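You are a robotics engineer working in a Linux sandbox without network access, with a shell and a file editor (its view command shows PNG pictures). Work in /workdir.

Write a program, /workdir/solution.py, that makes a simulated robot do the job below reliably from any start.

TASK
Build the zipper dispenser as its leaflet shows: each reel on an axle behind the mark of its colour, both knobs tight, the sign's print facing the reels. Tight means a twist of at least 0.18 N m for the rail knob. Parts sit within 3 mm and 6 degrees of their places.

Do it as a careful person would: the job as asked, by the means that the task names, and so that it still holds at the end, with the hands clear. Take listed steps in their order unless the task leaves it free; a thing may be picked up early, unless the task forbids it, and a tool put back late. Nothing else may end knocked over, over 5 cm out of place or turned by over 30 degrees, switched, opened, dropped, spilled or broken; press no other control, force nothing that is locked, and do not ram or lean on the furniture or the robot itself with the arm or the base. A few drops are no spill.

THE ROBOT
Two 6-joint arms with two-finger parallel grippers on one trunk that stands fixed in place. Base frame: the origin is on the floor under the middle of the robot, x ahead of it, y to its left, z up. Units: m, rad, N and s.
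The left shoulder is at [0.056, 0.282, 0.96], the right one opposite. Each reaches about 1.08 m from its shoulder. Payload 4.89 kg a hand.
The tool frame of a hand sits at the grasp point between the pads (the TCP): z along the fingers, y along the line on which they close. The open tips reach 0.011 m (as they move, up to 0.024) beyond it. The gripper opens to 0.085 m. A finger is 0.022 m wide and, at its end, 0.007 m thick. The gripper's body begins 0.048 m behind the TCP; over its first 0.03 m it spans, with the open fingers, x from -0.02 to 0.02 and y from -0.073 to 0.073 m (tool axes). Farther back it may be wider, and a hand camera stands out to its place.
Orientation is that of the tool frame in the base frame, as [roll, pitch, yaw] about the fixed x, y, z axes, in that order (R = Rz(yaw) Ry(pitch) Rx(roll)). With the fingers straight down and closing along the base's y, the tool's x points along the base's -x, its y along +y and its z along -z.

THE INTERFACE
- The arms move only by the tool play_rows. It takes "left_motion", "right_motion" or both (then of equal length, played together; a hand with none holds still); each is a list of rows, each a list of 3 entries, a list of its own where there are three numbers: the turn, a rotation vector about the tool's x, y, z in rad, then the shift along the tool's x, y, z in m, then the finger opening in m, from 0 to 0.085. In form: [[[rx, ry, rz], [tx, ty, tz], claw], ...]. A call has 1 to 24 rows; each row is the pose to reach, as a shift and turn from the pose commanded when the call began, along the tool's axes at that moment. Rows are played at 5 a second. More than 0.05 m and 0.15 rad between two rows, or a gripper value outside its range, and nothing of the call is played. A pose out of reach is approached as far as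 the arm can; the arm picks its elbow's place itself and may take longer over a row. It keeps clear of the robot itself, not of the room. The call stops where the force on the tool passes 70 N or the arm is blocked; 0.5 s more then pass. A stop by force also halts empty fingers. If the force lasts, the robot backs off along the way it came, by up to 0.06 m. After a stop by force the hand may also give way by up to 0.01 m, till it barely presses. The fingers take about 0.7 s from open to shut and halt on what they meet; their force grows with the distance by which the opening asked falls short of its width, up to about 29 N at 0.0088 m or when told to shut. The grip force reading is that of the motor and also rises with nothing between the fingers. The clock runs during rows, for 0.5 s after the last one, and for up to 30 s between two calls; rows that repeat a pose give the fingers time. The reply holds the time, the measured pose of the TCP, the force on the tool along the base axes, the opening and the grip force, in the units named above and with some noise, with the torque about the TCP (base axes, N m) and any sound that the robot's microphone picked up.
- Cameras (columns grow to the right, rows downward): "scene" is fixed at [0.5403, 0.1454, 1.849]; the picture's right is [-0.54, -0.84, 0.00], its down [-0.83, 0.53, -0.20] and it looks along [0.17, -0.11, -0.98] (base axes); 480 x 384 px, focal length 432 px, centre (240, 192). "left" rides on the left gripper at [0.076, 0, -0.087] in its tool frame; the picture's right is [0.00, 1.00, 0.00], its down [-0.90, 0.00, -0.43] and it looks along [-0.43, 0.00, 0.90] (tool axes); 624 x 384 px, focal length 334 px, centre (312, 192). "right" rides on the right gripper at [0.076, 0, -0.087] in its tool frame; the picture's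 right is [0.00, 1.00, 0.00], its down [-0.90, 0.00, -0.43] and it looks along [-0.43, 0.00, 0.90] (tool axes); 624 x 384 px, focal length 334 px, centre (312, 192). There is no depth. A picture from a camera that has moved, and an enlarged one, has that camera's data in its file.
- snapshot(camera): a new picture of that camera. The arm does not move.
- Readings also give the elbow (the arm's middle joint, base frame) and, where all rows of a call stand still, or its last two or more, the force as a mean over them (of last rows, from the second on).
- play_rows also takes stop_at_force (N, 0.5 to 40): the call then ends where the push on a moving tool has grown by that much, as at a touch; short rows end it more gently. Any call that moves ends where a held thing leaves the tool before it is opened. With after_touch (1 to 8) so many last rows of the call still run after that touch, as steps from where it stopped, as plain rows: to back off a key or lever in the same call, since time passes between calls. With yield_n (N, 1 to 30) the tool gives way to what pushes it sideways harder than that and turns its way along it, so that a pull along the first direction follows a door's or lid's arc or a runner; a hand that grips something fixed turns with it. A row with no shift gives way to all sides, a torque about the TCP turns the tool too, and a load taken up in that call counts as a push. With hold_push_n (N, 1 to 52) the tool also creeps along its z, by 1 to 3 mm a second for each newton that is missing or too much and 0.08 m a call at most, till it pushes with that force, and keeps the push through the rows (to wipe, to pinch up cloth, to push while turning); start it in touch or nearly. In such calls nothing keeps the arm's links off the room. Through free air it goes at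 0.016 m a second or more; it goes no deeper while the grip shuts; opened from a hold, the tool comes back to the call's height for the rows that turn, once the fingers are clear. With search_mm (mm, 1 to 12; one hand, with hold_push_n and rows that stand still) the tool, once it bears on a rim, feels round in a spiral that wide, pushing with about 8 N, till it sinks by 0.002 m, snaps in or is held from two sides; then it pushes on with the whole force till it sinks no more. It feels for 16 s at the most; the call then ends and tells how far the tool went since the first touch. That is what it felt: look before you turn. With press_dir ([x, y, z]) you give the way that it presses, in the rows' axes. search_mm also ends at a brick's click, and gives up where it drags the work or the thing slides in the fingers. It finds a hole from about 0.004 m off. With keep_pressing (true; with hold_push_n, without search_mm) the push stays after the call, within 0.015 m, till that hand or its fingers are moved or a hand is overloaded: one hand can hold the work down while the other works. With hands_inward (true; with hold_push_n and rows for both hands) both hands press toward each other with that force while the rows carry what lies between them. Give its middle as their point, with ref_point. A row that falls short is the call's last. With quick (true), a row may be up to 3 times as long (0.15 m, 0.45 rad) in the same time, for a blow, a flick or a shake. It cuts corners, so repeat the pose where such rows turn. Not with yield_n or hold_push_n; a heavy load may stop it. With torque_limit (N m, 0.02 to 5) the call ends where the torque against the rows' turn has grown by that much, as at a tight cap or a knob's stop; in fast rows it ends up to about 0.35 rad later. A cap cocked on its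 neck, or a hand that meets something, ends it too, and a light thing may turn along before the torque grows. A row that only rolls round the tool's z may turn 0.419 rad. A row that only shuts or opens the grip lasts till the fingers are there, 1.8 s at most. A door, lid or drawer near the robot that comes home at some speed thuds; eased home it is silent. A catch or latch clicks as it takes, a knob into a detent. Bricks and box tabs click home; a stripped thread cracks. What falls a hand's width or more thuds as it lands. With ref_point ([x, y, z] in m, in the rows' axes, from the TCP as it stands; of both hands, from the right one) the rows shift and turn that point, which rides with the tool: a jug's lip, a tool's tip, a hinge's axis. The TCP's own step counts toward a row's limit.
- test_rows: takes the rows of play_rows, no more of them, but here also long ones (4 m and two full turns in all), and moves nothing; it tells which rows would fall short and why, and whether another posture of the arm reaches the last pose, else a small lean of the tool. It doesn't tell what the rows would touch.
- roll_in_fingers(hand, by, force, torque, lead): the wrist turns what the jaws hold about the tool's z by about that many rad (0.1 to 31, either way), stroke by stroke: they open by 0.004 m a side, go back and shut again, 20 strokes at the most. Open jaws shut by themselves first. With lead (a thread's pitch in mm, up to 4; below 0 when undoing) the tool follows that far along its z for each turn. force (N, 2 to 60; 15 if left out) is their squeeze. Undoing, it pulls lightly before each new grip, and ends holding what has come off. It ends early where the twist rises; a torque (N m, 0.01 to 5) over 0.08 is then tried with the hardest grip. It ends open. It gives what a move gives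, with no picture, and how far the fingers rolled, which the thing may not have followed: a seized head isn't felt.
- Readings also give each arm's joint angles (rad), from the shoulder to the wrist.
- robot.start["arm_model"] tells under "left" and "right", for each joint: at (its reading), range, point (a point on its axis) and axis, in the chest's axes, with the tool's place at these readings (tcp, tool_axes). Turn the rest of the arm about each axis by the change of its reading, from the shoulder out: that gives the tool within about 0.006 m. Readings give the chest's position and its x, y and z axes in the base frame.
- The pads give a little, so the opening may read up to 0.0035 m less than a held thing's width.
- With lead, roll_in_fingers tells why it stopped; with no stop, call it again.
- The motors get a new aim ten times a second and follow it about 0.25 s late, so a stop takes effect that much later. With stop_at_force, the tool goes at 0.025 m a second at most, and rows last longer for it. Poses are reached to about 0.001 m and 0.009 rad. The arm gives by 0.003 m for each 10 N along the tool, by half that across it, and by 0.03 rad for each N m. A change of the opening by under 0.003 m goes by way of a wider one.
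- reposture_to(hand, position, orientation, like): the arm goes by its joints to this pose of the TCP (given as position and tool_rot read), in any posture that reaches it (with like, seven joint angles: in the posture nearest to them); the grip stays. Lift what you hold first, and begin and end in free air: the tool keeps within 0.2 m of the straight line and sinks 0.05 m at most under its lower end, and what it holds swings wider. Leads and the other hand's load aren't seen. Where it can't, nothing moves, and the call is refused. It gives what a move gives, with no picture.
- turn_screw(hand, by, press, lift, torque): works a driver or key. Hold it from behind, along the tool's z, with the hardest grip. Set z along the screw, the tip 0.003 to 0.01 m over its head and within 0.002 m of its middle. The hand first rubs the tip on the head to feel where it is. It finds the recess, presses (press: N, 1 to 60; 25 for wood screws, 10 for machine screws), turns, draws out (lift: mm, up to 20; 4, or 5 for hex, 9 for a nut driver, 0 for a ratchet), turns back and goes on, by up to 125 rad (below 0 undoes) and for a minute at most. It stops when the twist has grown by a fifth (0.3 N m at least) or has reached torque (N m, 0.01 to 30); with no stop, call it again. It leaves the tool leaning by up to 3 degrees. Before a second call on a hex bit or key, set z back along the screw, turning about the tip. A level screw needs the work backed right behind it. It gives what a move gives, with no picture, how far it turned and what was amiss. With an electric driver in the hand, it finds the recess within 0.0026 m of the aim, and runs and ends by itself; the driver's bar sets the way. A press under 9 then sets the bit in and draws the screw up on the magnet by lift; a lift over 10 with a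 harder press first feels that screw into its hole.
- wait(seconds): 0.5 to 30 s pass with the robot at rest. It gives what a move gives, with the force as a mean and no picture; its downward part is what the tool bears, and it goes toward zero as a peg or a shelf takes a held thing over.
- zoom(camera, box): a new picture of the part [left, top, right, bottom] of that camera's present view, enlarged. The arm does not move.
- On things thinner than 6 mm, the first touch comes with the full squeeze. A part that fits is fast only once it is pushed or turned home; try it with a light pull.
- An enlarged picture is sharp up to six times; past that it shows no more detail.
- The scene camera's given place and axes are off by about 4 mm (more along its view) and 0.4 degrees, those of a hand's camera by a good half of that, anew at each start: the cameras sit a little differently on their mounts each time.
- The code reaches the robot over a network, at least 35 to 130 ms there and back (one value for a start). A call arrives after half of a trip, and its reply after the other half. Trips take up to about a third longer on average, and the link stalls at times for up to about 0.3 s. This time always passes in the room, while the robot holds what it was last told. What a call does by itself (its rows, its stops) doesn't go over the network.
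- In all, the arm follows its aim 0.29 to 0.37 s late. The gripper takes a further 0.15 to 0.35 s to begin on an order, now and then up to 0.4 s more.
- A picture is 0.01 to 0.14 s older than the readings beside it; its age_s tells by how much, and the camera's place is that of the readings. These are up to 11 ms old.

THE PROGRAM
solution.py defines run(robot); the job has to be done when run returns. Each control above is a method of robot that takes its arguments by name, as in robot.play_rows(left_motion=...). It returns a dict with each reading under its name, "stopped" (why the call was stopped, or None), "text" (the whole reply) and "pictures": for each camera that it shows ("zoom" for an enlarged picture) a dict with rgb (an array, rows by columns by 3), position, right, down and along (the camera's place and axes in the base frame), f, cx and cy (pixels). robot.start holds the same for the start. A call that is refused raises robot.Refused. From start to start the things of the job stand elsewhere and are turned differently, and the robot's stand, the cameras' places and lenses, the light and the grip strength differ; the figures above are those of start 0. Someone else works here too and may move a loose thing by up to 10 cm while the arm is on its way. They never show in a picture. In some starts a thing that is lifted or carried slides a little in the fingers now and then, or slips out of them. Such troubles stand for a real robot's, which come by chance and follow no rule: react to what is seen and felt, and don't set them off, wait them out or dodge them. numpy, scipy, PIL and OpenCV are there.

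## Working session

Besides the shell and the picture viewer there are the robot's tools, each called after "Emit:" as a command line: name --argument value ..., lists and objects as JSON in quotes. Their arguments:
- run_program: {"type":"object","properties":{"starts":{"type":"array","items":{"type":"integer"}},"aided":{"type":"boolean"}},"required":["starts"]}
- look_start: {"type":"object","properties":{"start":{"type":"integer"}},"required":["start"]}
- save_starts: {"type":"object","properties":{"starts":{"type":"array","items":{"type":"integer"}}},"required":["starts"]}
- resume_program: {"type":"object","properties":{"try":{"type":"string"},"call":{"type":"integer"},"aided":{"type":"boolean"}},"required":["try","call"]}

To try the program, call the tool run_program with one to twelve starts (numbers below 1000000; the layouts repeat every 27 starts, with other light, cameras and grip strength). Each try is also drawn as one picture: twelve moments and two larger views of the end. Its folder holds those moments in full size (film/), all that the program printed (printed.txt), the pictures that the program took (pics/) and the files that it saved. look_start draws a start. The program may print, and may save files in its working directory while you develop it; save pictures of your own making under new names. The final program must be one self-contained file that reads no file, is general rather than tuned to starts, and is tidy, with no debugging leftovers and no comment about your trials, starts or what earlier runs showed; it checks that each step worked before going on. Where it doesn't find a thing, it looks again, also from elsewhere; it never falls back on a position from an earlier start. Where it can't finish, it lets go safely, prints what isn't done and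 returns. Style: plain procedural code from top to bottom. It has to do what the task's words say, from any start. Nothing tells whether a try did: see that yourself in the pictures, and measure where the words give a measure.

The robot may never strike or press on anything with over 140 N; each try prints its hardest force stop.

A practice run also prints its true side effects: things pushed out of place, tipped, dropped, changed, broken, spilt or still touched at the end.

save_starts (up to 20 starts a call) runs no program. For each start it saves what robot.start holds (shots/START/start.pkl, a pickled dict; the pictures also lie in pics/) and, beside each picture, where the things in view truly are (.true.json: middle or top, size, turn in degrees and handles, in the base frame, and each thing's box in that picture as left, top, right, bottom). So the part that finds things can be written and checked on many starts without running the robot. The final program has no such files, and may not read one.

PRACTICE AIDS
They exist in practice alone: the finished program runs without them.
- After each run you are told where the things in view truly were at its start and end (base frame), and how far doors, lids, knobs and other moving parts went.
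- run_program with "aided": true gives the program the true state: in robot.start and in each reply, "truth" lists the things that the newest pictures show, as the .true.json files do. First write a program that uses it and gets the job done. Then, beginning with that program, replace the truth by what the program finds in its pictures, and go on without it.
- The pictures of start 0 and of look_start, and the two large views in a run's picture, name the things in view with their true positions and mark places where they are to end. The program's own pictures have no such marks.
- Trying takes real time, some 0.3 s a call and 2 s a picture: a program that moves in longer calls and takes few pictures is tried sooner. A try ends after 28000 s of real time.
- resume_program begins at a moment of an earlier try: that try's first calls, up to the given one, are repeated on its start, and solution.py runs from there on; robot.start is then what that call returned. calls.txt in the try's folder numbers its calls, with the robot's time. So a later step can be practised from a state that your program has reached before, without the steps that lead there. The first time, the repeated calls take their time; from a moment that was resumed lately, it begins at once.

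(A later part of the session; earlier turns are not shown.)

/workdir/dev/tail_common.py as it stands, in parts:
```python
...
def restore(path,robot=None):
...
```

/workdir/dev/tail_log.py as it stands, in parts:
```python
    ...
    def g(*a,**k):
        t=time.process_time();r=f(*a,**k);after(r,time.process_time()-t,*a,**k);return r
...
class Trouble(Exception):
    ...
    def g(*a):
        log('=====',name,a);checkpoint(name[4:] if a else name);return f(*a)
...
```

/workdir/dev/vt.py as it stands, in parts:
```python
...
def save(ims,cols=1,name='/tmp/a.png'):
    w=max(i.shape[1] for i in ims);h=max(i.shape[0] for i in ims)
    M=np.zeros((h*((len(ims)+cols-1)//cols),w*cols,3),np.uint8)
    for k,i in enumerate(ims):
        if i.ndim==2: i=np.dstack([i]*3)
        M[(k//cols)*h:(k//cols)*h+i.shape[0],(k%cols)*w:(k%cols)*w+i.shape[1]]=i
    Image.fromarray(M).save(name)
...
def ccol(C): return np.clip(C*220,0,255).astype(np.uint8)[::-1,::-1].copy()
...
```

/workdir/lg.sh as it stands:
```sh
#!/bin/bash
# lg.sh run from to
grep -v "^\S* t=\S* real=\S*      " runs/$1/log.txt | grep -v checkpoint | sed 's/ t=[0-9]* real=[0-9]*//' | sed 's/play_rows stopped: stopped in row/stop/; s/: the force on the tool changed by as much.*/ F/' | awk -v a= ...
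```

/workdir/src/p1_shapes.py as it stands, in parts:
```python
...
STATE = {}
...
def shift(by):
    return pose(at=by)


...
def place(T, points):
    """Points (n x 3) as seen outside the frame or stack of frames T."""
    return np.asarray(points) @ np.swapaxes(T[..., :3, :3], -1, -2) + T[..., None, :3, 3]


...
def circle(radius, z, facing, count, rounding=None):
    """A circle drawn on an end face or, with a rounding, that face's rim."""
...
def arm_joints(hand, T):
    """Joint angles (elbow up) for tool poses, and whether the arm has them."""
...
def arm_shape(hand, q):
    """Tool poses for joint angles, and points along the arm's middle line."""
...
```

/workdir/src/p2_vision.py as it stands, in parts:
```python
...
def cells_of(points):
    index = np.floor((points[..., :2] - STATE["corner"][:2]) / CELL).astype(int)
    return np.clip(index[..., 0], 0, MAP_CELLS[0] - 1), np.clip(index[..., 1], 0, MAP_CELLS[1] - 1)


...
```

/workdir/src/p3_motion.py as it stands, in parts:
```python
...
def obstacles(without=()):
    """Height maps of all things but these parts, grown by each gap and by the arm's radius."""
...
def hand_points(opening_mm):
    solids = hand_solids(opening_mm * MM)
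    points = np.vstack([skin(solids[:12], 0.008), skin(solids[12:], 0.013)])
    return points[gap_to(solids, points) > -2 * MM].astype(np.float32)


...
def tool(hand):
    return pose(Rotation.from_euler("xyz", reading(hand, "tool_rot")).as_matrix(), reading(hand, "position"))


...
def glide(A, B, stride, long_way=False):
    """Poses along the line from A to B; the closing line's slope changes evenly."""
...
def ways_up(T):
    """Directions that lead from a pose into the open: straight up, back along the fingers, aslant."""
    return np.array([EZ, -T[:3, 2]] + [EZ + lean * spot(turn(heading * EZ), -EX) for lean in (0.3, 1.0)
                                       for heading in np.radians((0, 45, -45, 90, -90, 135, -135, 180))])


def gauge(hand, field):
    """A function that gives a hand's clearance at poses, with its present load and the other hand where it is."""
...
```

```bash
cd /workdir; cat src/p6_task.py; cat dev/tail_log.py dev/tail_common.py; cat dev/vt.py
```

```text
# --------------------------------------------------------------- the steps

def region(T, x, y, z):
    """Points over a box (mm) in the frame T."""
    return place(T, skin([box(x, y, z)], 0.015))


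def insert(hand, anchor, seat, way, sights, force, short=2 * MM, beyond=3 * MM, rub=True):
    """Lines the held part up with its seat on an anchor and pushes it along its way, till no more than short is left.

    Gives the seat's pose as the hand's own readings have it.
    """
    part, aim = STATE["held"][hand], anchor["pose"] @ seat
    for _ in range(4):
        if not is_near(hand, shift(way) @ aim) and carry(hand, aim, way):
            slide(hand, shift(2 * way) @ aim, 0.004)
            raise Trouble(f"something is in the {part['kind']}'s way")
        aim = take_aim(hand, anchor, seat, sights)
        if is_near(hand, shift(way) @ aim):
            settle(hand, tool_for(hand, shift(way) @ aim))
            slide(hand, shift(way) @ aim, 0.01)
            left = push(hand, aim, way, force, beyond=beyond)
            if left > short and rub:
                wiggle(hand, way)
                left = push(hand, aim, way, force, beyond=beyond)
            if left < short:
                return aim
            slide(hand, shift(way) @ aim, 0.004)
    raise Trouble(f"the {part['kind']} doesn't go in", part)


def leave_seated(hand, seat):
    """Lets go of a part and makes sure that it sits at its seat on the base; gives that part."""
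    part = STATE["held"][hand]
    let_go(hand)
    part.update(seat=seat, pose=STATE["base"]["pose"] @ seat)
    views = [picture(either, middle_of(part), 0.22) for either in HANDS if not is_parked(either)]
    if not is_seated(part, against_base(views)):
        raise Trouble(f"the {part['kind']} doesn't sit in its place", part)
    return part


def join_base(part):
    """Counts a part that is fast on the base as a piece of it; gives that part."""
    model, own = STATE["base"]["model"], MODELS[part["kind"]]
    model["solids"] = model["solids"] + moved(part["seat"], own["solids"])
    if part["kind"] == "upright":
        model["edges"] = np.vstack([model["edges"], offset(own["edges"], part["seat"][:3, 3] / MM)])
    forget(part)
    return part


def fit_upright(mortise):
    base, goals, way = STATE["base"], same_poses("upright", on_base(mortise)), 0.022 * EZ
    hand, seat = fetch(candidates("upright", goals, way), base, goals, way)
    aim = insert(hand, base, seat, way, [region(goals[0], (-18, 18), (-7, 7), (4, 50))], 5, 8 * MM, 0)
    push(hand, aim, way, 15, beyond=6 * MM)
    return join_base(leave_seated(hand, seat))


def fit_rail(middle):
    base, goals, way = STATE["base"], same_poses("rail", on_base(middle)), (STUD_HEIGHT + 6) * MM * EZ
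    hand, seat = fetch(candidates("rail", goals, way), base, goals, way)
    insert(hand, base, seat, way, [region(on_base(stud), (-9, 9), (-13, 13), (15, 46)) for stud in STUDS], 5)
    return join_base(leave_seated(hand, seat))


def start_knob(goals):
    """Sets a knob on a stud and feels that it has dropped over its end; gives that knob and its hand."""
    base, way = STATE["base"], (STUD_HEIGHT - RAIL_HEIGHT + 7) * MM * EZ
    hand, seat = fetch(candidates("knob", goals, way), base, goals, way, most_lean=0.05)
    knob, sights = STATE["held"][hand], [region(goals[0], (-13, 13), (-13, 13), (3, 22))] * 2
    for _ in range(3):
        aim = insert(hand, base, seat, way, sights, 4, 12 * MM, rub=False)
        touching = tool(hand)
        felt = play(hand, [STATE["aim"][hand]] * 3, hold_push_n=8, search_mm=4)
        STATE["aim"][hand] = tool(hand)
        if felt and "held from two sides" in felt and (knob["pose"] - aim)[2, 3] < 8.5 * MM:
            if (touching - tool(hand))[2, 3] < 2 * MM:
                settle(hand, touching)
            return knob, hand
        slide(hand, shift(way) @ knob["pose"], 0.004)
    raise Trouble("the knob doesn't find its stud", knob)


def fit_knob(stud):
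    seat = shift((np.array(stud) + RAIL_HEIGHT * EZ) * MM)
    goals = same_poses("knob", STATE["base"]["pose"] @ seat)
    begun = [(knob, None) for knob in loose_parts("knob")
             if distance(knob["pose"], goals[0]) < 0.008 and inspect(knob) and knob["pose"][2, 2] > 0.9]
    knob, hand = begun[0] if begun else start_knob(goals)
    # The wrist turns about its own axis, so the knob has to lie on that.
    if hand and (np.hypot(*(tool(hand) - knob["pose"])[:2, 3]) > 2 * MM or tool(hand)[2, 2] > -0.998):
        let_go(hand)
        hand = None
    if not hand:
        knob["pose"] = shift(knob["pose"][:3, 3])
        picking = pick_costs(knob, obstacles([knob]), most_lean=0.05)
        plan = best_plan("knob", picking, picking)
        hand = plan["hand"]
        take_hold(knob, plan)
    for _ in range(6):
        stopped = call("roll_in_fingers", hand=hand, by=25, force=20, torque=KNOB_TORQUE, lead=1.0)["stopped"]
        STATE["aim"][hand] = tool(hand)
        if stopped and "torque asked for" in stopped:
            return join_base(leave_seated(hand, seat))
        if stopped and "nothing" in stopped:
            break
    let_go(hand)
    raise Trouble("the knob doesn't get tight", knob)


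def tape_hue(reel):
    rings = ((42.5, 8), (42.5, -8), (33, 13.5), (33, -13.5))
    points = place(reel["pose"], np.vstack([circle(*ring, 1, 48)[:, :3] for ring in rings]))
    return hue(colour_at(reel["views"], points[points[:, 2] >= np.percentile(points[:, 2], 80)], solids_of(reel)))


def reel_for(mark):
    """The loose reel that goes behind a mark, when each free mark gets the reel most like it."""
    marks = [free for free in MARKS if (fit_reel, free) not in STATE["placed"]]
    reels = loose_parts("reel")
    reels += itertools.islice(confirmed_doubts("reel"), max(len(marks) - len(reels), 0))
    if len(reels) < len(marks):
        raise Trouble("a reel is not to be seen")
    unlike = np.array([[np.sum((tape - STATE["hues"][free]) ** 2) for free in marks] for tape in map(tape_hue, reels)])
    order = min(itertools.permutations(range(len(reels)), len(marks)),
                key=lambda order: unlike[order, range(len(marks))].sum())
    return reels[order[marks.index(mark)]]


def axle_in(reel):
    """How far along its bore a reel's views show an axle; None if they show none."""
    slack, others = (3e-4, 3e-4, 0.003, 0.01, 0.01, 0.01), all_solids()
    fits = [fit({"kind": "axle", "pose": reel["pose"] @ shift(z * EZ)}, reel["views"], 2 * MM, others, slack, reel["pose"])
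            for z in np.arange(-0.016, 0.017, 0.004)]
    best = max(fits, key=lambda axle: axle["support"])
    return spot(inv(reel["pose"]), middle_of(best))[2] if best["support"] > 0.45 else None


def thread_axle(reel):
    """Pushes an axle through a reel's bore."""
    goals, length = same_poses("axle", reel["pose"]), 0.043
    ways = length * goals[:, :3, 2]
    hand, seat = fetch(candidates("axle", goals, ways), reel, goals, ways)
    axle, goal = STATE["held"][hand], reel["pose"] @ seat
    STATE["threaded"] = True
    sights = [region(goal, (-8, 8), (-8, 8), (14, 40))]
    insert(hand, reel, seat, length * goal[:3, 2], sights, 2.5, 4 * MM, -1 * MM, rub=False)
    let_go(hand)
    forget(axle)


def centre_axle(reel, offset):
    """Pinches the axle's ends, so that it stands out alike on both sides of the reel."""
    middle, axis = middle_of(reel), reel["pose"][:3, 2]
    ways = [spot(turn(a * axis), -EZ) for a in np.radians(np.arange(-45, 46, 15))]
    pinches = np.array([frame(z, np.cross(side * axis, z), middle + (4 * MM - tip_reach(AXLE_LENGTH)) * z)
                        for z in ways for side in (1, -1)])
    hand, opening = nearer_hand(middle), min(AXLE_LENGTH + ROOM + 2 * abs(offset), WIDEST)
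    park(other(hand))
    set_claw(hand, opening)
    free = clearance(hand, pinches, opening, obstacles([reel]), [PARKED[other(hand)]]) >= 2 * MM
    if not go_to_best(hand, pinches[free] @ shift(-APPROACH * EZ), 3 * (1 + pinches[free, 2, 2])):
        raise Trouble("there is no way to the axle's ends")
    over = STATE["aim"][hand]
    stopped = go_straight(hand, over @ shift(APPROACH * EZ), 0.005, stop_at_force=3)
    width = opening if stopped else set_claw(hand, AXLE_LENGTH - 4 * MM)
    set_claw(hand, opening)
    go_straight(hand, over)
    if abs(width - AXLE_LENGTH) > 2.5 * MM:
        raise Trouble("the axle isn't felt in the reel", reel)


def give_axle(reel):
    """Sees to it that an axle sits in the middle of a reel."""
    offset = axle_in(reel) if STATE["threaded"] else None
    if offset is None:
        thread_axle(reel)
        if not inspect(reel):
            raise Trouble("the reel didn't stay in its cradle")
        offset = axle_in(reel) or 0
    centre_axle(reel, offset)


def fit_reel(mark):
    base, reel, way = STATE["base"], reel_for(mark), 0.028 * EZ
    reel["seat"] = shift(np.array([MORTISES[0][0], mark[1], AXLE_HEIGHT]) * MM) @ turn(np.pi / 2 * EX)
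    goal = base["pose"] @ reel["seat"]
    if not inspect(reel):
        raise Trouble("the reel isn't where it was")
    if not lies_on_base(reel):
        give_axle(reel)
    if distance(reel["pose"], goal) > SEATED["reel"] * MM:
        hand, seat = fetch([reel], base, same_poses("reel", goal), way)
        insert(hand, base, seat, way, [region(goal, (-8, 8), (18, 36), (-25, 25))], 3, rub=False)
        leave_seated(hand, seat)
    STATE["threaded"] = False
    return reel


def print_forward(sign):
    """The sign, its pose turned so that the printed side, with its blue band on top, is toward -x."""
    band = np.array([(-3, y, z) for y in range(-72, 73, 12) for z in (110, 125, 144)]) * MM
    middle = shift(0.075 * EZ)
    poses = [sign["pose"] @ middle @ turn(np.pi * axis) @ inv(middle) for axis in (0 * EZ, EX, EY, EZ)]
    views = sign["views"] + nearest_views(STATE["map"]["views"], middle_of(sign), 12)
    hues = np.array([hue(colour_at(views, place(T, band), solids_of(sign))) for T in poses])
    sign["pose"] = poses[np.argmax(hues[:, 2] - hues[:, 0])]
    return sign


def fit_sign(slot):
    """The sign enters with one corner, slides to that end of the slot, and is then set level."""
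    base, goals, way = STATE["base"], on_base(slot, -SLOT_DEPTH)[None], (SLOT_DEPTH + 6) * MM * EZ
    hand, seat = fetch(map(print_forward, candidates("sign", goals, way)), base, goals, way, most_lean=1.45)
    sign, side = STATE["held"][hand], 1 if hand == "right" else -1
    tipped = nudged(np.eye(4), np.array([0, 0, 0, -0.09 * side, 0, 0]), np.array([0, 0.08 * side, 0.008]))
    entry = shift((0, -0.005 * side, 0.006)) @ tipped
    corner = region(goals[0], (-3, 3), (68 * side, 84 * side), (SLOT_DEPTH + 2, SLOT_DEPTH + 25))
    for _ in range(3):
        aim = insert(hand, base, seat @ entry, SLOT_DEPTH * MM * EZ, [corner] * 2, 2.5, 3 * MM, 0)
        slide(hand, shift(0.01 * side * base["pose"][:3, 1]) @ aim, 1 * MM, stop_at_force=1.5)
        go_straight(hand, tool_for(hand, sign["pose"] @ inv(tipped)), 2 * MM, stop_at_force=5)
        aim = aim @ inv(entry)
        if angle(sign["pose"], aim) < 0.03 and push(hand, aim, way, 5, beyond=3 * MM) < 6 * MM:
            return leave_seated(hand, seat)
        slide(hand, shift(way) @ sign["pose"], 0.004)
    raise Trouble("the sign doesn't go in", sign)


# ----------------------------------------------------------------- the job

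STEPS = {(step, at): f"{name} {number}" if len(places) > 1 else name
         for step, name, places in ((fit_upright, "upright", MORTISES), (fit_rail, "rail", [RAIL_MIDDLE]),
                                    (fit_knob, "knob", STUDS), (fit_reel, "reel", MARKS),
                                    (fit_sign, "sign", [SIGN_SLOT]))
         for number, at in enumerate(places, 1)}
MOST_TRIES = 5


def begin(robot):
    pictures = robot.start["pictures"]
    STATE.update(robot=robot, readings=dict(robot.start), held={}, parts=[], placed={}, refuted=[], threaded=False,
                 chance=np.random.default_rng(0), claw={hand: WIDEST for hand in HANDS},
                 mount={camera: np.eye(4) for camera in pictures},
                 white={hand: np.full(3, 200.0) for hand in HANDS})
    STATE["tried grasps"] = []
    STATE["aim"] = {hand: tool(hand) for hand in HANDS}
    STATE["lens"] = {camera: make_view(shot, camera, (), WIDEST if camera in HANDS else None)
                     for camera, shot in pictures.items()}


def take_step(step, at):
    """After a mishap with a part, a step is tried again at once if that part is found where it was left."""
    for _ in range(2):
        try:
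            return step(at)
        except Trouble as trouble:
            clear_hands()
            if not (trouble.part and inspect(trouble.part)):
                raise
            print(f"Trying again: {trouble}")
    return step(at)


def build():
    """Takes the steps that are left, in the leaflet's order, and looks the result over."""
    if "hues" not in STATE:
        find_base()
    clear_hands()
    survey()
    for step, at in STEPS:
        if (step, at) not in STATE["placed"]:
            STATE["placed"][step, at] = take_step(step, at)
            STATE["tried grasps"].clear()
    clear_hands()
    views = sweep("right", [-0.09]) + sweep("left", [0.09])
    follow_base(views)
    check_placed(views)


def run(robot):
    begin(robot)
    tries = collections.Counter()
    while len(STATE["placed"]) < len(STEPS) and max(tries.values(), default=0) < MOST_TRIES:
        try:
            build()
        except (Trouble, robot.Refused) as trouble:
            print(f"Looking the bench over again: {trouble}")
        tries[len(STATE["placed"])] += 1
    try:
        clear_hands()
    except (Trouble, robot.Refused) as trouble:
        print(f"The hands aren't clear: {trouble}")
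    left = [name for step, name in STEPS.items() if step not in STATE["placed"]]
    print("Not done: " + ", ".join(left) if left else "The dispenser is built.")
DEV['dir']=os.getcwd();DEV['logfile']=open('log.txt','a')
def wrap(name,after):
    f=globals()[name]
    def g(*a,**k):
        t=time.process_time();r=f(*a,**k);after(r,time.process_time()-t,*a,**k);return r
    g.__name__=name;globals()[name]=g
def after_inspect(r,t,part):
    log('inspect',r,show(part),f'cpu {t:.1f}')
    overlay('inspect_'+part['kind'],DEV['views'][-3:] if not r else part['views'],[part],all_solids([part]))
wrap('inspect',after_inspect)
DEV['views']=[]
def after_picture(r,t,*a,**k): DEV['views']=DEV['views'][-3:]+[r]
wrap('picture',after_picture)
def after_refit(r,t,part,views,others,slack,axes=None,*a,**k):
    who=sys._getframe(2).f_code.co_name
    if who not in ('take_hold','is_seated','follow'): return
    axes=shift(middle_of(part)) if axes is None else axes
    d=inv(axes)@r['pose']@inv(part['pose'])@axes
    log(' refit',who,part['kind'],f"sup {r['support']:.2f}",'moved',(middle_of(r)-middle_of(part))@axes[:3,:3]*1000,np.degrees(turn_vector(d)),*[f"{v['camera'][0]} {v['support']:.2f} {(spot(v['correction'],middle_of(part))-middle_of(part))*1000}" for v in views if 'correction' in v])
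    anchor=sys._getframe(2).f_locals.get('anchor',STATE['base'] if who=='is_seated' else None)
    if len(views)<=4 and who!='follow': overlay(who+'_'+part['kind'],views,[r]+([anchor] if anchor else []),all_solids([p for p in STATE['parts'] if p is anchor or (p['kind']==part['kind'] and distance(p['pose'],part['pose'])<0.012)]))
wrap('refit',after_refit)
def after_fingers(r,t,hand,views,others,at,good):
    r,slipped=r
    f=sys._getframe(2);who=f.f_code.co_name;part=STATE['held'][hand]
    d=inv(at)@r['pose']@inv(part['grip']);q=inv(at)@r['pose']@inv(part['square grip'])
    log(' fingers',who,part['kind'],'SLIPPED' if slipped else '',f"n {r['shown']}",f"sup {r['support']:.2f} w {float(reading(hand,'grip_width'))*1000:.1f}",'moved',(middle_of(r)-middle_of(dict(part,pose=at@part['grip'])))@at[:3,:3]*1000,np.degrees(turn_vector(d)),'off square %.1f'%np.degrees(np.linalg.norm(turn_vector(q))),*[f"{v['camera'][0]} {v['support']:.2f} {(spot(v['correction'],middle_of(part))-middle_of(part))*1000}" for v in views if 'correction' in v],f'cpu {t:.0f}')
    anchor=f.f_locals.get('anchor')
    overlay(who+'_'+part['kind'],views,[r]+([anchor] if anchor else []),all_solids([part,anchor]) if anchor else others)
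wrap('find_in_fingers',after_fingers)
def after_lean(r,t,part,*a):
    if r and sys._getframe(2).f_code.co_name=='is_seated':
        b=max(r,key=lambda p:p['support']);log('  lean fit',f"sup {b['support']:.2f}",(middle_of(b)-middle_of(part))@part['pose'][:3,:3]*1000,np.degrees(turn_vector(inv(part['pose'])@b['pose'])))
wrap('leaning_fits',after_lean)
def after_wiggle(r,t,hand,way): log('  wiggle',reading(hand,'ft_force'))
wrap('wiggle',after_wiggle)
def after_let(r,t,hand): log('  let go',hand)
wrap('let_go',after_let)
_take_hold=take_hold
def take_hold(part,plan):
    G=plan['from']@inv(plan['grip']);H=plan['to']@inv(plan['grip'])
    log('plan',plan['hand'],f"cost {plan['cost']:.2f} w {plan['width']*1000:.0f}",'rest' if plan.get('rest') else '','z pick',G[:3,2]*100,'z place',H[:3,2]*100,'tcp in part',inv(plan['grip'])[:3,3]*1000,'to',plan['to'][:3,3]*1000,'skew %.0f'%np.degrees(offness(part,plan['from'])[1]))
    _take_hold(part,plan)
    log(' picked, width',reading(plan['hand'],'grip_width')*1000,'force',reading(plan['hand'],'ft_force'))
def after_survey(r,t):
    log('survey',len(STATE['map']['views']),f'cpu {t:.0f}')
    for p in STATE['parts']: log('    ',show(p),f"lik {p.get('likeness',0):.2f}")
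    for p in STATE['doubtful']:
        if p['support']>0.4: log('     ?',show(p),f"lik {p.get('likeness',0):.2f}")
    H=obstacles()[0]
    im=cv2.applyColorMap(np.clip((H-0.72)*1300,0,255).astype(np.uint8),cv2.COLORMAP_TURBO)[::-1,::-1]
    cv2.imwrite(f"map{DEV['calls']}.png",np.hstack([im,np.clip(STATE['map']['colours']*220,0,255).astype(np.uint8)[::-1,::-1,::-1]]))
wrap('survey',after_survey)
def after_push(r,t,hand,*a,**k): log('  push left %.1f'%(r*1000),reading(hand,'ft_force'),reading(hand,'moment')*1000)
wrap('push',after_push)
def after_axle_in(r,t,reel): log('  axle_in',r)
wrap('axle_in',after_axle_in)
def after_plan(r,t,part,*a): log(f'  plan_move cost {r["cost"]:.2f} cpu {t:.0f}')
wrap('plan_move',after_plan)
def after_claw(r,t,hand,o):
    if sys._getframe(2).f_code.co_name=='centre_axle': log('  pinch',o*1000,r*1000)
wrap('set_claw',after_claw)
def after_seated(r,t,part,views):
    if not r: log('  NOT SEATED',show(part))
wrap('is_seated',after_seated)
class Trouble(Exception):
    def __init__(s,m,part=None):
        super().__init__(m);s.part=part;log('TROUBLE',m)
def before(name):
    f=globals()[name]
    def g(*a):
        log('=====',name,a);checkpoint(name[4:] if a else name);return f(*a)
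    g.__name__=name;globals()[name]=g
for n in ('fit_upright','fit_rail','fit_knob','fit_reel','fit_sign','clear_hands'): before(n)
STEPS={(globals()[f.__name__],at):name for (f,at),name in STEPS.items()}
_run=run
def run(robot):
    import traceback
    try: _run(robot)
    except Exception: log(traceback.format_exc());print(traceback.format_exc()[-600:])
    log('END',len(STATE['placed']))
def resume_from(paths,skip=True):
    "makes run() go on from the checkpoint that suits the start"
    import glob
    def begin(robot):
        best=None
        for p in paths:
            p=glob.glob('/workdir/runs/'+p+'*.pkl')[0]
            r=Uk(open(p,'rb')).load()['readings']
            d=abs(r['t']-robot.start['t'])/100+sum(np.linalg.norm(np.subtract(r[h+'_position'],robot.start[h+'_position'])) for h in HANDS)
            if best is None or d<best[0]: best=(d,p)
        Uk.memo_.clear();restore(best[1],robot);log('resumed',best)
    globals()['begin']=begin
    for name in ('survey','clear_hands') if skip else ():
        def once(name=name,f=globals()[name]): globals()[name]=f
        globals()[name]=once


# ======================= development only
import pickle, time, os, sys
np.set_printoptions(precision=1,suppress=True,linewidth=200)
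DEV={'calls':0,'t0':time.time(),'n':0}
_call=call
def call(name,**kw):
    DEV['calls']+=1
    r=_call(name,**kw)
    if r.get('stopped'): log(f"    {name} stopped:",r['stopped'][:110])
    if 'truth' in r: DEV['truth']=r['truth']
    for line in r.get('text','').split('\n'):
        if line.startswith(('sound','heard')) or 'microphone' in line: log('    SOUND',line[:150])
    return r
def log(*a): print(f"[{DEV['calls']} t={STATE['readings'].get('t',0):.0f} real={time.time()-DEV['t0']:.0f}]",*a,flush=True,file=DEV.get('logfile',sys.stdout))
class Pk(pickle.Pickler):
    def persistent_id(self,o):
        if isinstance(o,dict) and 'tones' in o:
            if 'file' not in o:
                DEV['n']+=1;o['file']=f"{DEV['dir']}/v{DEV['calls']}_{DEV['n']}.pkl"
                pickle.dump({k:v for k,v in o.items() if k!='tones'},open(os.path.basename(o['file']),'wb'))
            return o['file']
        if o is STATE.get('robot'): return 'robot'
        if callable(o) and getattr(o,'__name__','').startswith('fit_'): return 'fn:'+o.__name__
class Uk(pickle.Unpickler):
    memo_={}
    def persistent_load(self,f):
        if f=='robot': return None
        if f.startswith('fn:'): return globals()[f[3:]]
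        if f not in self.memo_:
            v=pickle.load(open(f,'rb'));v['tones']=tones_of(v['rgb']);v.setdefault('slack',0.0006);self.memo_[f]=v
        return self.memo_[f]
def checkpoint(tag):
    with open(f"ck_{DEV['calls']}_{tag}.pkl",'wb') as f: Pk(f).dump(STATE)
    log('checkpoint',tag)
def restore(path,robot=None):
    STATE.clear();STATE.update(Uk(open(path,'rb')).load());STATE['robot']=robot
    DEV['calls']=int(os.path.basename(path).split('_')[1])
    if 'placed' not in STATE:
        STATE['placed']={};STATE['threaded']=False;STATE['hues']=dict(zip(MARKS,STATE['hues']))
        for p in STATE['parts']:
            if p.get('placed'):
                p['seat']=inv(STATE['base']['pose'])@p['pose']
                k=min([k for k in STEPS if k[0].__name__=='fit_'+p['kind']],key=lambda k:abs(k[1][1]*MM-p['seat'][1,3]));STATE['placed'][k]=p
    STATE.setdefault('tried grasps',[])
    for p in STATE['held'].values(): p.setdefault('square grip',p['grip'])
    if robot is not None: STATE['readings'].update(robot.start)
def show(part): 
    T=part['pose'];return f"{part['kind']} {middle_of(part)*1000} tilt {np.degrees(np.arccos(np.clip(T[2,2],-1,1))):.1f} yaw {np.degrees(np.arctan2(T[1,0],T[0,0])):.1f} sup {part.get('support',0):.2f}"
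def overlay(name,views,parts,others=()):
    ims=[]
    for view in views:
        im=view['rgb'].copy()
        for part in parts:
            if len(parts)==1 and len(views)>1 and 'correction' not in view: parts=[part]=[fit(part,[dict(view,slack=1e-5)],1.5*MM,others,(0.0006,)*3+(1e-4,)*3)]
            pts,miss,_,pix,found=match_edges(part,view,1.2*MM,list(others)+[s for p in parts if p is not part for s in solids_of(p)])
            ok=(found>0.3)&(np.abs(miss)<np.hypot(0.7*pix,0.35*MM))
            for p,o in zip(project(view,pts),ok): cv2.circle(im,tuple(int(round(x*16)) for x in p),22,(0,255,0) if o else (255,0,0),-1,cv2.LINE_AA,4)
        ims.append(im)
    cv2.imwrite(f"o{DEV['calls']:04d}_{name}.jpg",np.hstack(ims)[...,::-1])
import sys,pickle,time,glob,os
os.environ['OMP_NUM_THREADS']='1'
for f in sorted(glob.glob('/workdir/src/p*.py')): exec(compile(open(f).read(),f,'exec'))
from PIL import Image
np.set_printoptions(precision=2,suppress=True,linewidth=200)
def save(ims,cols=1,name='/tmp/a.png'):
    w=max(i.shape[1] for i in ims);h=max(i.shape[0] for i in ims)
    M=np.zeros((h*((len(ims)+cols-1)//cols),w*cols,3),np.uint8)
    for k,i in enumerate(ims):
        if i.ndim==2: i=np.dstack([i]*3)
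        M[(k//cols)*h:(k//cols)*h+i.shape[0],(k%cols)*w:(k%cols)*w+i.shape[1]]=i
    Image.fromarray(M).save(name)
def hcol(H):
    im=cv2.applyColorMap(np.clip((np.nan_to_num(H,nan=0.72)-0.72)*1750,0,255).astype(np.uint8),cv2.COLORMAP_TURBO)[::-1,::-1,::-1].copy()
    return im
def ccol(C): return np.clip(C*220,0,255).astype(np.uint8)[::-1,::-1].copy()
def reset():
    STATE.clear();STATE.update(mount={c:np.eye(4) for c in HANDS+('scene',)},white={c:np.full(3,200.) for c in HANDS+('scene',)})
def draw(view,parts,others=(),k=1):
    im=cv2.resize(view['rgb'],None,fx=k,fy=k,interpolation=cv2.INTER_CUBIC)
    for part in parts:
        pts,miss,_,pix,found=match_edges(part,view,1.2*MM,others)
        ok=(found>0.3)&(np.abs(miss)<np.hypot(0.7*pix,0.35*MM))
        for p,o in zip((project(view,pts)+0.5)*k-0.5,ok): cv2.circle(im,tuple(int(round(x*16)) for x in p),16,(0,255,0) if o else (255,0,0),-1,cv2.LINE_AA,4)
    return im
exec(open('/workdir/dev/tail_common.py').read())
import json
def load_view(run,n,hand,width):
    zs=[int(l.split()[0]) for l in open(f'/workdir/runs/{run}/calls.txt') if l.split()[-1]=='zoom']
    fs=sorted(glob.glob(f'/workdir/runs/{run}/pics/*_zoom.json'),key=lambda f:int(os.path.basename(f).split('_')[0]));assert len(fs)==len(zs),(len(fs),len(zs))
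    f=fs[np.searchsorted(zs,n)]
    d=json.load(open(f));d['rgb']=np.array(Image.open(f[:-4]+'png').convert('RGB'))
    v=make_view(d,hand);T=v['given']@inv(CAMERA)
    v['blockers']=moved(T,finger_solids(width));v['opening']=width
    return v,T
def set_tool(hand,T,width):
    STATE['readings'].update({hand+'_position':T[:3,3],hand+'_tool_rot':Rotation.from_matrix(T[:3,:3]).as_euler('xyz'),hand+'_grip_width':width})
```

```bash
cd /workdir; ./lg.sh 019_start7 100 780 170 | head -150
```

```text
[182] survey 72 cpu 120
[182] ===== fit_upright ((11, 112, 0),)
[187] inspect True upright [ 717.5 -232.1  787.4] tilt 0.3 yaw -0.2 sup 0.80 cpu 0.8
[187]   plan_move cost 0.38 cpu 0
[187] plan right cost 0.38 w 24  z pick [ 26.1   0.3 -96.5] z place [ 25.9   0.  -96.6] tcp in part [ 2.8 -0.  56.3] to [814.1  85.5 770.6] skew 0
[191]  refit take_hold upright sup 0.81 moved [0.5 0.6 0.5] [-0.2 -0.3  0.3]
[194]  picked, width 24.400000000000002 force [-0.5  0.3  0.3]
[196]  fingers check_grip upright  n 100 sup 0.75 w 24.4 moved [ 0.1  0.5 -0.1] [0.2 0.8 0. ] off square 0.8 cpu 0
[197]     stop 7 (right hand): the held thing left the tool; the commanded pose is now the measured one
[197] TROUBLE the right arm stopped on its way: stopped in row 7 (right hand): the held thing left the tool; the commanded pose is now the measured one
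[197] ===== clear_hands ()
[197] TROUBLE the upright isn't in the fingers
[199]   let go right
[200] ===== clear_hands ()
[356]  refit follow base sup 0.74 moved [-0.1  0.1 -0. ] [ 0.  0. -0.]
[356] survey 73 cpu 127
[356] ===== fit_upright ((11, 112, 0),)
[361] inspect True upright [ 768.2 -180.8  778.3] tilt 62.8 yaw 154.8 sup 0.88 cpu 0.7
[361]   plan_move cost 1.31 cpu 0
[361] plan right cost 1.31 w 50  z pick [-34.3 -15.8 -92.6] z place [ -0.   70.7 -70.7] tcp in part [-0.  15.2 61.2] to [814.1  85.5 770.6] skew 0
[365]  refit take_hold upright sup 0.75 moved [-0.3 -0.1 -0. ] [ 0.1  0.2 -0.3]
[368]  picked, width 50.1 force [ 0.2 -0.2  0.4]
[370]  fingers check_grip upright  n 94 sup 0.80 w 50.1 moved [-0.7  0.1  0.1] [-0.  -0.4  0.1] off square 0.6 cpu 0
[372]  fingers check_grip upright  n 96 sup 0.81 w 50.1 moved [ 0.6  0.5 -0.5] [-0.2  0.5  0.2] off square 0.3 cpu 0
[377]  refit follow base sup 0.74 moved [-0.5 -0.5 -0. ] [-0.  0. -0.]
[377]  fingers take_aim upright  n 214 sup 0.71 w 50.1 moved [ 0.8  0.6 -0. ] [-0.1 -0.2 -0. ] off square 0.4 r 0.65 [ 0.5 -0.3  0.8] l 0.76 [ 0.4  0.6 -0.3] cpu 1
[380]   push left 0.8 [0.2 0.4 0.5] [  0. -10.  40.]
[381]   push left 0.5 [-2.7  0.2 11.1] [ 150. -100.   10.]
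[383]   let go right
[385]  refit follow base sup 0.79 moved [-0.  -0.2 -0. ] [-0.   0.   0.1]
[385]  refit is_seated upright sup 0.66 moved [-0.   0.1  0.2] [-0.1  0.1  0.8] l 0.79 [ 0.3  0.6 -0.3] r 0.77 [ 0.1 -0.3  0.5]
[385] ===== fit_upright ((11, 56, 0),)
[390] inspect True upright [ 707.4 -445.8  776.6] tilt 0.1 yaw 3.4 sup 0.82 cpu 0.8
[390]   plan_move cost 0.29 cpu 0
[390] plan right cost 0.29 w 50  z pick [  1.7 -25.7 -96.6] z place [ -0.   25.9 -96.6] tcp in part [-0.  -1.9 53.2] to [814.1  29.5 770.6] skew 0
[394]  refit take_hold upright sup 0.90 moved [ 0.2 -0.8  0.1] [0.1 0.  0.1]
[397]  picked, width 50.0 force [ 0.5 -0.1  0.7]
[399]  fingers check_grip upright  n 126 sup 0.85 w 50.0 moved [-0.1  0.8  0.2] [0.1 0.3 0.1] off square 0.5 cpu 0
[402]  fingers check_grip upright  n 122 sup 0.91 w 50.0 moved [-1.1  0.2  0.4] [ 0.2  0.7 -0. ] off square 0.9 cpu 0
[407]  refit follow base sup 0.70 moved [-0.  -0.8  0. ] [-0.   0.  -0.2]
[407]  fingers take_aim upright  n 230 sup 0.68 w 50.0 moved [-0.3  0.4 -0.8] [ 0.2 -0.4 -0.1] off square 0.3 r 0.88 [-0.1 -0.   0.4] l 0.65 [-0.1  1.2 -0.5] cpu 1
[410]   push left 0.3 [ 0.3 -0.1  0.5] [ 20.  50. -40.]
[411]   push left 0.2 [ 0.6 -1.6 11. ] [  0. 220.  30.]
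[413]   let go right
[415]  refit follow base sup 0.75 moved [-0.1 -0.6  0. ] [ 0.   0.  -0.1]
[415]  refit is_seated upright sup 0.69 moved [-0.  -0.2  0. ] [-0.  -0.2  1.4] l 0.72 [ 0.1  1.  -0.4] r 0.80 [-0.1 -0.1  0.5]
[415] ===== fit_upright ((11, 0, 0),)
[421] inspect True upright [ 861.3 -362.5  784. ] tilt 25.4 yaw 80.9 sup 0.81 cpu 0.9
[421]   plan_move cost 1.04 cpu 0
[421] plan right cost 1.04 w 50  z pick [ 33.3  -4.9 -94.2] z place [ -0.   70.7 -70.7] tcp in part [ -0.  -12.3  46.3] to [814.1 -26.5 770.6] skew 0
[425]  refit take_hold upright sup 0.88 moved [ 0.3 -0.3  0.7] [-0.   0.1  0.1]
[428]  picked, width 50.2 force [-0.3  0.4 -0.2]
[430]  fingers check_grip upright  n 90 sup 0.83 w 50.2 moved [ 0.3  0.3 -0.2] [ 0. -0.  0.] off square 0.1 cpu 0
[433]  fingers check_grip upright  n 90 sup 0.79 w 50.2 moved [ 0.1 -0.1  0.2] [ 0.   0.1 -0. ] off square 0.2 cpu 0
[438]  refit follow base sup 0.82 moved [-0.1 -0.7 -0. ] [ 0.   0.  -0.1]
[438]  fingers take_aim upright SLIPPED n 235 sup 0.83 w 50.2 moved [ 0.9 -0.1 -0.4] [-0.1 -0.4 -0.8] off square 0.9 r 0.82 [0.1 0.1 0.2] l 0.78 [ 0.1  1.1 -0.1] cpu 0
[441]   push left -0.1 [-1.4  0.2  0.5] [ 40. -50. -20.]
[442]   push left -0.3 [-2.1 -0.3 12.5] [180. -20.  30.]
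[444]   let go right
[446]  refit follow base sup 0.78 moved [-0.2 -0.6 -0. ] [ 0.  -0.  -0.1]
[446]  refit is_seated upright sup 0.77 moved [-0.2 -0.   0.1] [ 0.  -0.   0.7] l 0.72 [0.1 1.  0.1] r 0.86 [ 0.3 -0.   0.2]
[446] ===== fit_upright ((11, -56, 0),)
[452] inspect True upright [ 953.7 -279.7  776.2] tilt 0.5 yaw 160.7 sup 0.75 cpu 1.0
[452]   plan_move cost 1.48 cpu 0
[452] plan right cost 1.48 w 24  z pick [   0.3    0.8 -100. ] z place [  -0.    0. -100.] tcp in part [ 0.  -0.  62.7] to [814.2 -82.5 770.6] skew 0
[456]  refit take_hold upright sup 0.73 moved [ 0.2 -0.   0.5] [-0.2 -0.1 -0.1]
[459]  picked, width 24.2 force [ 0.7 -0.1 -0.2]
[461]  fingers check_grip upright  n 9 sup 0.42 w 24.2 moved [-0.3  0.  -0.3] [ 0.   0.1 -0. ] off square 0.2 cpu 1
[461] TROUBLE there is no way for the upright
[461] ===== clear_hands ()
[463]  fingers check_grip upright SLIPPED n 34 sup 0.62 w 24.2 moved [-6.5  0.6  4.7] [ 0.6 -3.   0.1] off square 3.3 cpu 1
[468]  fingers check_grip upright  n 312 sup 0.74 w 24.2 moved [ 0.5  0.1 -0.6] [ 0.2  0.  -0.3] off square 0.5 cpu 0
[474]     stop 7 (right hand) F
[474]   push left -0.4 [ 0.2 -0.3  0.7] [  0.  10. -10.]
[476]   let go right
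[482] inspect True upright [ 954.  -279.5  775.7] tilt 0.4 yaw 160.9 sup 0.78 cpu 0.7
[482] ===== fit_upright ((11, -56, 0),)
[486] inspect True upright [ 953.9 -279.5  776.4] tilt 0.3 yaw 160.9 sup 0.78 cpu 0.8
[486]   plan_move cost 2.09 cpu 0
[486] plan right cost 2.09 w 24  z pick [   0.3    0.5 -100. ] z place [  -0.    0. -100.] tcp in part [-0.   0.  77.7] to [814.2 -82.5 770.6] skew 0
[489]  refit take_hold upright sup 0.78 moved [-1.1  0.2 -0.4] [-0.3 -0.3 -0.4]
[492]  picked, width 23.900000000000002 force [-0.1 -0.1  0.2]
[494]  fingers check_grip upright  n 95 sup 0.71 w 23.9 moved [ 0.1 -0.1 -0.1] [ 0.  -0.2  0. ] off square 0.3 cpu 0
[494] TROUBLE there is no way for the upright
[494] ===== clear_hands ()
[496]  fingers check_grip upright  n 94 sup 0.73 w 23.9 moved [0.1 0.1 0. ] [ 0.1 -0.2 -0. ] off square 0.4 cpu 0
[500]     stop 8 (right hand) F
[500]   push left -0.2 [-0.1  0.6  0.2] [  0. -20.  10.]
[502]   let go right
[509] inspect True upright [ 954.3 -278.9  776.1] tilt 0.3 yaw 160.9 sup 0.77 cpu 0.7
[509] ===== fit_upright ((11, -56, 0),)
[513] inspect True upright [ 954.1 -278.9  776.7] tilt 0.3 yaw 160.9 sup 0.74 cpu 0.7
[513]   plan_move cost 2.55 cpu 0
[513] plan right cost 2.55 w 24  z pick [   0.2    0.5 -100. ] z place [  -0.    0. -100.] tcp in part [ 0.  -0.  62.7] to [814.2 -82.5 770.6] skew 0
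[517]  refit take_hold upright sup 0.70 moved [ 0.1  0.2 -0.1] [-0.1 -0.2 -0.1]
[520]  picked, width 23.8 force [ 0.5 -0.5 -0.2]
[522]  fingers check_grip upright  n 8 sup 0.44 w 23.8 moved [-0.3  0.  -0.4] [ 0.   0.1 -0. ] off square 0.3 cpu 0
[522] TROUBLE there is no way for the upright
[522] ===== clear_hands ()
[524]  fingers check_grip upright  n 35 sup 0.57 w 23.8 moved [-0.2  0.4 -0.3] [ 0.2 -0.  -0. ] off square 0.5 cpu 1
[528]     stop 9 (right hand) F
[528]   push left -0.2 [0.9 0.6 0. ] [-10.   0.  10.]
[530]   let go right
[688]  refit follow base sup 0.77 moved [-0.3  0.2  0. ] [-0. -0. -0.]
[688] survey 73 cpu 95
[688] ===== fit_upright ((11, -56, 0),)
[692] inspect True upright [ 954.3 -278.2  775.8] tilt 0.5 yaw 161.0 sup 0.77 cpu 0.6
[692]   plan_move cost 3.11 cpu 0
[692] plan right cost 3.11 w 24  z pick [   0.3    0.8 -100. ] z place [  -0.    0. -100.] tcp in part [-0.   0.  77.7] to [813.9 -82.3 770.6] skew 0
[696]  refit take_hold upright sup 0.79 moved [-0.8  0.   0.4] [-0.3 -0.4 -0.4]
[699]  picked, width 23.900000000000002 force [ 0.7 -0.1  0.2]
[701]  fingers check_grip upright  n 94 sup 0.71 w 23.9 moved [-0.1  0.  -0.4] [-0.2 -0.4  0. ] off square 0.5 cpu 0
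[701] TROUBLE there is no way for the upright
[701] ===== clear_hands ()
[701] TROUBLE there is no way for the upright
[702]     stop 10 (right hand) F
[704]   let go right
[711] inspect True upright [ 955.  -278.7  775.8] tilt 0.4 yaw 161.0 sup 0.80 cpu 0.6
[711] ===== fit_upright ((11, -56, 0),)
[716] inspect True upright [ 954.7 -278.6  776.4] tilt 0.3 yaw 161.0 sup 0.76 cpu 0.7
[716]   plan_move cost 3.56 cpu 4
[716] plan right cost 3.56 w 24  z pick [   0.3    0.5 -100. ] z place [  -0.    0. -100.] tcp in part [ 0.  -0.  62.7] to [813.9 -82.3 770.6] skew 0
[719]  refit take_hold upright sup 0.74 moved [0.3 0.1 0.3] [-0.1 -0.1 -0.1]
[722]  picked, width 24.0 force [-0.1  0.1  0.2]
[724]  fingers check_grip upright SLIPPED n 13 sup 0.56 w 24.0 moved [-1.1  0.2  0.9] [ 0.2  3.  -0.1] off square 3.3 cpu 0
[729]  fingers check_grip upright  n 259 sup 0.74 w 24.0 moved [ 0.5 -0.2 -0.9] [ 0.2  0.1 -0.2] off square 0.6 cpu 0
[731] TROUBLE there is no way for the upright
[731] ===== clear_hands ()
[731] TROUBLE there is no way for the upright
[732]     stop 10 (right hand) F
[734]   let go right
[740] inspect True upright [ 954.8 -278.7  776. ] tilt 0.4 yaw 161.1 sup 0.81 cpu 0.7
[740] ===== fit_upright ((11, -56, 0),)
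[744] inspect True upright [ 954.6 -278.8  776.5] tilt 0.3 yaw 161.2 sup 0.76 cpu 0.7
[744]   plan_move cost 4.21 cpu 4
[744] plan right cost 4.21 w 24  z pick [   0.2    0.5 -100. ] z place [  -0.    0. -100.] tcp in part [-0.   0.  72.7] to [813.9 -82.3 770.6] skew 0
[747]  refit take_hold upright sup 0.83 moved [-1.  -0.  -0.3] [-0.3 -0.4 -0.4]
[750]  picked, width 24.1 force [-0.5  0.7  0.3]
[752]  fingers check_grip upright  n 94 sup 0.79 w 24.1 moved [-0.  -0.2  0.4] [-0.1 -0.4  0. ] off square 0.3 cpu 0
[752] TROUBLE there is no way for the upright
[752] ===== clear_hands ()
[752] TROUBLE there is no way for the upright
[753]     stop 10 (right hand) F
[755]   let go right
```

```bash
cd /workdir; ./lg.sh 019_start7 756 1300 170 | grep -v "refit\|push left" | head -90; ls runs/019_start7 | grep "ck_\|map" | tr '\n' ' '
```

```text
[913] survey 73 cpu 91
[913] ===== fit_upright ((11, -56, 0),)
[917] inspect True upright [ 955.3 -278.9  776. ] tilt 0.4 yaw 161.1 sup 0.79 cpu 0.6
[917]   plan_move cost 2.77 cpu 14
[917] plan right cost 2.77 w 24  z pick [ 24.8  -7.7 -96.6] z place [ 25.9   0.  -96.6] tcp in part [ 2.8 -0.  66.3] to [813.9 -82.2 770.7] skew 16
[924]  picked, width 24.0 force [-0.4  0.3  0.6]
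[926]  fingers check_grip upright  n 0 sup 0.00 w 24.0 moved [0. 0. 0.] [-0.  0. -0.] off square 0.3 cpu 0
[929]  fingers check_grip upright  n 99 sup 0.73 w 24.0 moved [-1.5  0.1 -1. ] [-0.3 -0.4  0.1] off square 0.6 cpu 0
[934]  fingers take_aim upright  n 183 sup 0.81 w 24.0 moved [-1.3  0.4 -1. ] [-0.4 -0.6 -0. ] off square 0.7 r 0.85 [-0.5  0.2  0.6] l 0.65 [ 0.   0.4 -0. ] cpu 0
[940]   let go right
[942] ===== fit_upright ((11, -112, 0),)
[947] inspect True upright [956.1 -35.5 752.7] tilt 92.7 yaw 144.7 sup 0.72 cpu 0.7
[947]   plan_move cost 8.00 cpu 4
[947] plan right cost 8.00 w 50 rest z pick [ 30.8  43.7 -84.5] z place [ 25.  -43.3 -86.6] tcp in part [ 0.  18.6 35.3] to [ 707.4 -480.1  751.6] skew 9
[953]  picked, width 50.3 force [0.1 0.5 0.1]
[955]  fingers check_grip upright  n 125 sup 0.65 w 50.3 moved [-1.1  0.   0.2] [-0.   1.1  0.1] off square 1.2 cpu 0
[958]  fingers check_grip upright  n 126 sup 0.67 w 50.3 moved [-0.3  0.4 -0.2] [-0.   1.5  0.2] off square 1.6 cpu 0
[961]     stop 12 (right hand) F
[963]   let go right
[967] inspect True upright [ 718.9 -498.1  750.6] tilt 90.9 yaw 30.3 sup 0.84 cpu 0.6
[967]   plan_move cost 2.15 cpu 0
[967] plan right cost 2.15 w 50  z pick [-36.   62.1 -69.6] z place [ -0.   70.7 -70.7] tcp in part [ -0.  -15.2  49.2] to [ 813.9 -138.2  770.7] skew 0
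[973]  picked, width 50.1 force [-0.1 -0.1 -0.6]
[975]  fingers check_grip upright  n 90 sup 0.84 w 50.1 moved [-0.1 -0.1  0.2] [-0.  -0.6  0. ] off square 0.6 cpu 0
[978]  fingers check_grip upright  n 90 sup 0.62 w 50.1 moved [-0.7 -0.5  1.9] [-0.  -0.3 -0. ] off square 0.3 cpu 0
[983]  fingers take_aim upright SLIPPED n 231 sup 0.85 w 50.1 moved [-0.6 -0.5  1.4] [-0.3 -4.6 -0.5] off square 4.6 r 0.87 [0.2 0.  0.4] l 0.71 [ 0.1  0.8 -0. ] cpu 0
[989]   let go right
[991] ===== fit_rail ((-65, 0, 0),)
[996] inspect True rail [657.5 -26.8 757.1] tilt 0.2 yaw -0.0 sup 0.89 cpu 2.9
[996]   plan_move cost 1.66 cpu 1
[996] plan right cost 1.66 w 16  z pick [  0.  -33.9 -94.1] z place [ -0.  -34.2 -94. ] tcp in part [ 0.  -8.6 33.5] to [737.9 -26.2 770.7] skew 0
[1003]  picked, width 16.0 force [0.2 0.4 0.5]
[1005]  fingers check_grip rail  n 46 sup 0.78 w 16.0 moved [-0.1 -0.2  0.2] [-0. -0.  0.] off square 0.3 cpu 0
[1006]     stop 6 (right hand): the held thing left the tool; the commanded pose is now the measured one
[1006] TROUBLE the right arm stopped on its way: stopped in row 6 (right hand): the held thing left the tool; the commanded pose is now the measured one
[1006] ===== clear_hands ()
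[1006] TROUBLE the rail isn't in the fingers
[1008]   let go right
[1009] ===== clear_hands ()
[1161] survey 72 cpu 103
[1161] ===== fit_rail ((-65, 0, 0),)
[1165] inspect True rail [708.7 -26.  757.9] tilt 0.2 yaw -0.9 sup 0.90 cpu 4.8
[1165]   plan_move cost inf cpu 9
[1172] inspect False rail [777.6 371.  739.4] tilt 2.8 yaw 90.8 sup 0.20 cpu 18.3
[1172] TROUBLE no such part is to be seen where it can be gripped
[1172] ===== clear_hands ()
[1174] ===== clear_hands ()
ck_1006_clear_hands.pkl ck_1009_clear_hands.pkl ck_1161_rail.pkl ck_1172_clear_hands.pkl ck_1174_clear_hands.pkl ck_1324_rail.pkl ck_1328_clear_hands.pkl ck_1329_clear_hands.pkl ck_182_upright.pkl ck_197_clear_hands.pkl ck_200_clear_hands.pkl ck_28_clear_hands.pkl ck_356_upright.pkl ck_385_upright.pkl ck_415_upright.pkl ck_446_upright.pkl ck_461_clear_hands.pkl ck_482_upright.pkl ck_494_clear_hands.pkl ck_509_upright.pkl ck_522_clear_hands.pkl ck_688_upright.pkl ck_701_clear_hands.pkl ck_711_upright.pkl ck_731_clear_hands.pkl ck_740_upright.pkl ck_752_clear_hands.pkl ck_913_upright.pkl ck_942_upright.pkl ck_991_rail.pkl map1161.png map1324.png map182.png map356.png map688.png map913.png o0196_check_grip_upright.jpg o0370_check_grip_upright.jpg o0372_check_grip_upright.jpg o0399_check_grip_upright.jpg o0402_check_grip_upright.jpg o0430_check_grip_upright.jpg o0433_check_grip_upright.jpg o0461_check_grip_upright.jpg o0463_check_grip_upright.jpg o0468_check_grip_upright.jpg o0494_check_grip_upright.jpg o0496_check_grip_upright.jpg o0522_check_grip_upright.jpg o0524_check_grip_upright.jpg o0701_check_grip_upright.jpg o0724_check_grip_upright.jpg o0729_check_grip_upright.jpg o0752_check_grip_upright.jpg o0926_check_grip_upright.jpg o0929_check_grip_upright.jpg o0955_check_grip_upright.jpg o0958_check_grip_upright.jpg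 o0975_check_grip_upright.jpg o0978_check_grip_upright.jpg o1005_check_grip_rail.jpg 
```

```bash
cd /workdir; cat > /tmp/t1.py <<'E'
exec(open('/workdir/dev/vt.py').read())
restore('/workdir/runs/019_start7/ck_461_clear_hands.pkl')
hand='right';part=STATE['held'][hand];field=obstacles([part]);g=gauge(hand,field);T=tool(hand)
print(T,g(T),arm_joints(hand,T))
for h in (0,0.015,0.03,0.05,0.08,0.12,0.17):
    ends=np.array([shift(h*w)@T for w in ways_up(T)]);print(h,g(ends)*1000)
    print('   ',np.array([g(glide(T,e,0.012)).min() for e in ends])*1000)
H=field[0]
im=cv2.applyColorMap(np.clip((H-0.72)*700,0,255).astype(np.uint8),cv2.COLORMAP_TURBO)[...,::-1].copy()
pts=place(T,hand_points(24));i,j=cells_of(pts)
im[i,j]=255
links=arm_shape(hand,arm_joints(hand,T)[0])[1];print(links)
for p in links:
    i,j=cells_of(p);cv2.circle(im,(int(j),int(i)),35,(255,255,255),1)
save([im[::-1,::-1],ccol(STATE['map']['colours'])],1)
E
python3 /tmp/t1.py
```

```text
[[-0.9  0.3  0.   1. ]
 [ 0.3  0.9  0.  -0.3]
 [ 0.   0.  -1.   0.8]
 [ 0.   0.   0.   1. ]] 0.01 (array([0. , 1.2, 0.4, 1.6, 1.6, 0.3]), np.True_)
0 [10. 10. 10. 10. 10. 10. 10. 10. 10. 10. 10. 10. 10. 10. 10. 10. 10. 10.]
    [10. 10. 10. 10. 10. 10. 10. 10. 10. 10. 10. 10. 10. 10. 10. 10. 10. 10.]
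0.015 [   10.    10.     7.    10.    10.    10.    10.    15.    15.    15.     0.     4.     4.    10.    10. -3000. -3000. -3000.]
    [   10.    10.     7.    10.    10.    10.    10.    10.    10.    10.     0.     4.     4.    10.    10. -3000. -3000. -3000.]
0.03 [   15.    15.     7.     7.     7.    15.    15. -3000. -3000. -3000. -1000. -1000. -1000.    15. -3000. -3000. -3000. -3000.]
    [   10.    10.     7.     7.     7.    10.    10. -3000. -3000. -3000. -1000. -1000. -1000.    10. -3000. -3000. -3000. -3000.]
0.05 [   15.    15.     2.     7.     7.    15. -3000. -3000. -3000. -3000. -1000. -1000. -1000.    15. -3000. -3000. -3000. -3000.]
    [   10.    10.     2.     7.     7.    10. -3000. -3000. -3000. -3000. -1000. -1000. -1000.    10. -3000. -3000. -3000. -3000.]
0.08 [-3000. -3000. -1000.     2.     2. -3000. -3000. -3000. -3000. -3000. -1000. -1000. -1000.    15. -3000. -3000. -3000. -3000.]
    [-3000. -3000. -1000.     2.     2. -3000. -3000. -3000. -3000. -3000. -1000. -1000. -1000.    10. -3000. -3000. -3000. -3000.]
0.12 [-3000. -3000. -1000. -1000. -1000. -3000. -3000. -3000. -3000. -3000.    15.     4.    10. -3000. -3000. -3000. -3000. -3000.]
    [-3000. -3000. -1000. -1000. -1000. -3000. -3000. -3000. -3000. -3000. -1000. -1000. -1000. -3000. -3000. -3000. -3000. -3000.]
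0.17 [-3000. -3000.    15.    15. -3000. -3000. -3000. -3000. -3000. -3000.    15.    15.    15. -3000. -3000. -3000. -3000. -3000.]
    [-3000. -3000. -1000. -1000. -3000. -3000. -3000. -3000. -3000. -3000. -1000. -1000. -1000. -3000. -3000. -3000. -3000. -3000.]
[[ 0.5 -0.4  1.1]
 [ 0.6 -0.4  1.1]
 [ 0.7 -0.4  1.1]
 [ 0.8 -0.4  1.1]
 [ 0.9 -0.4  1.1]
 [ 0.5 -0.3  1.1]
 [ 0.9 -0.3  1.1]
 [ 0.8 -0.3  1.1]
 [ 0.9 -0.3  1.1]
 [ 1.  -0.3  1.1]
 [ 1.  -0.3  1. ]]
```

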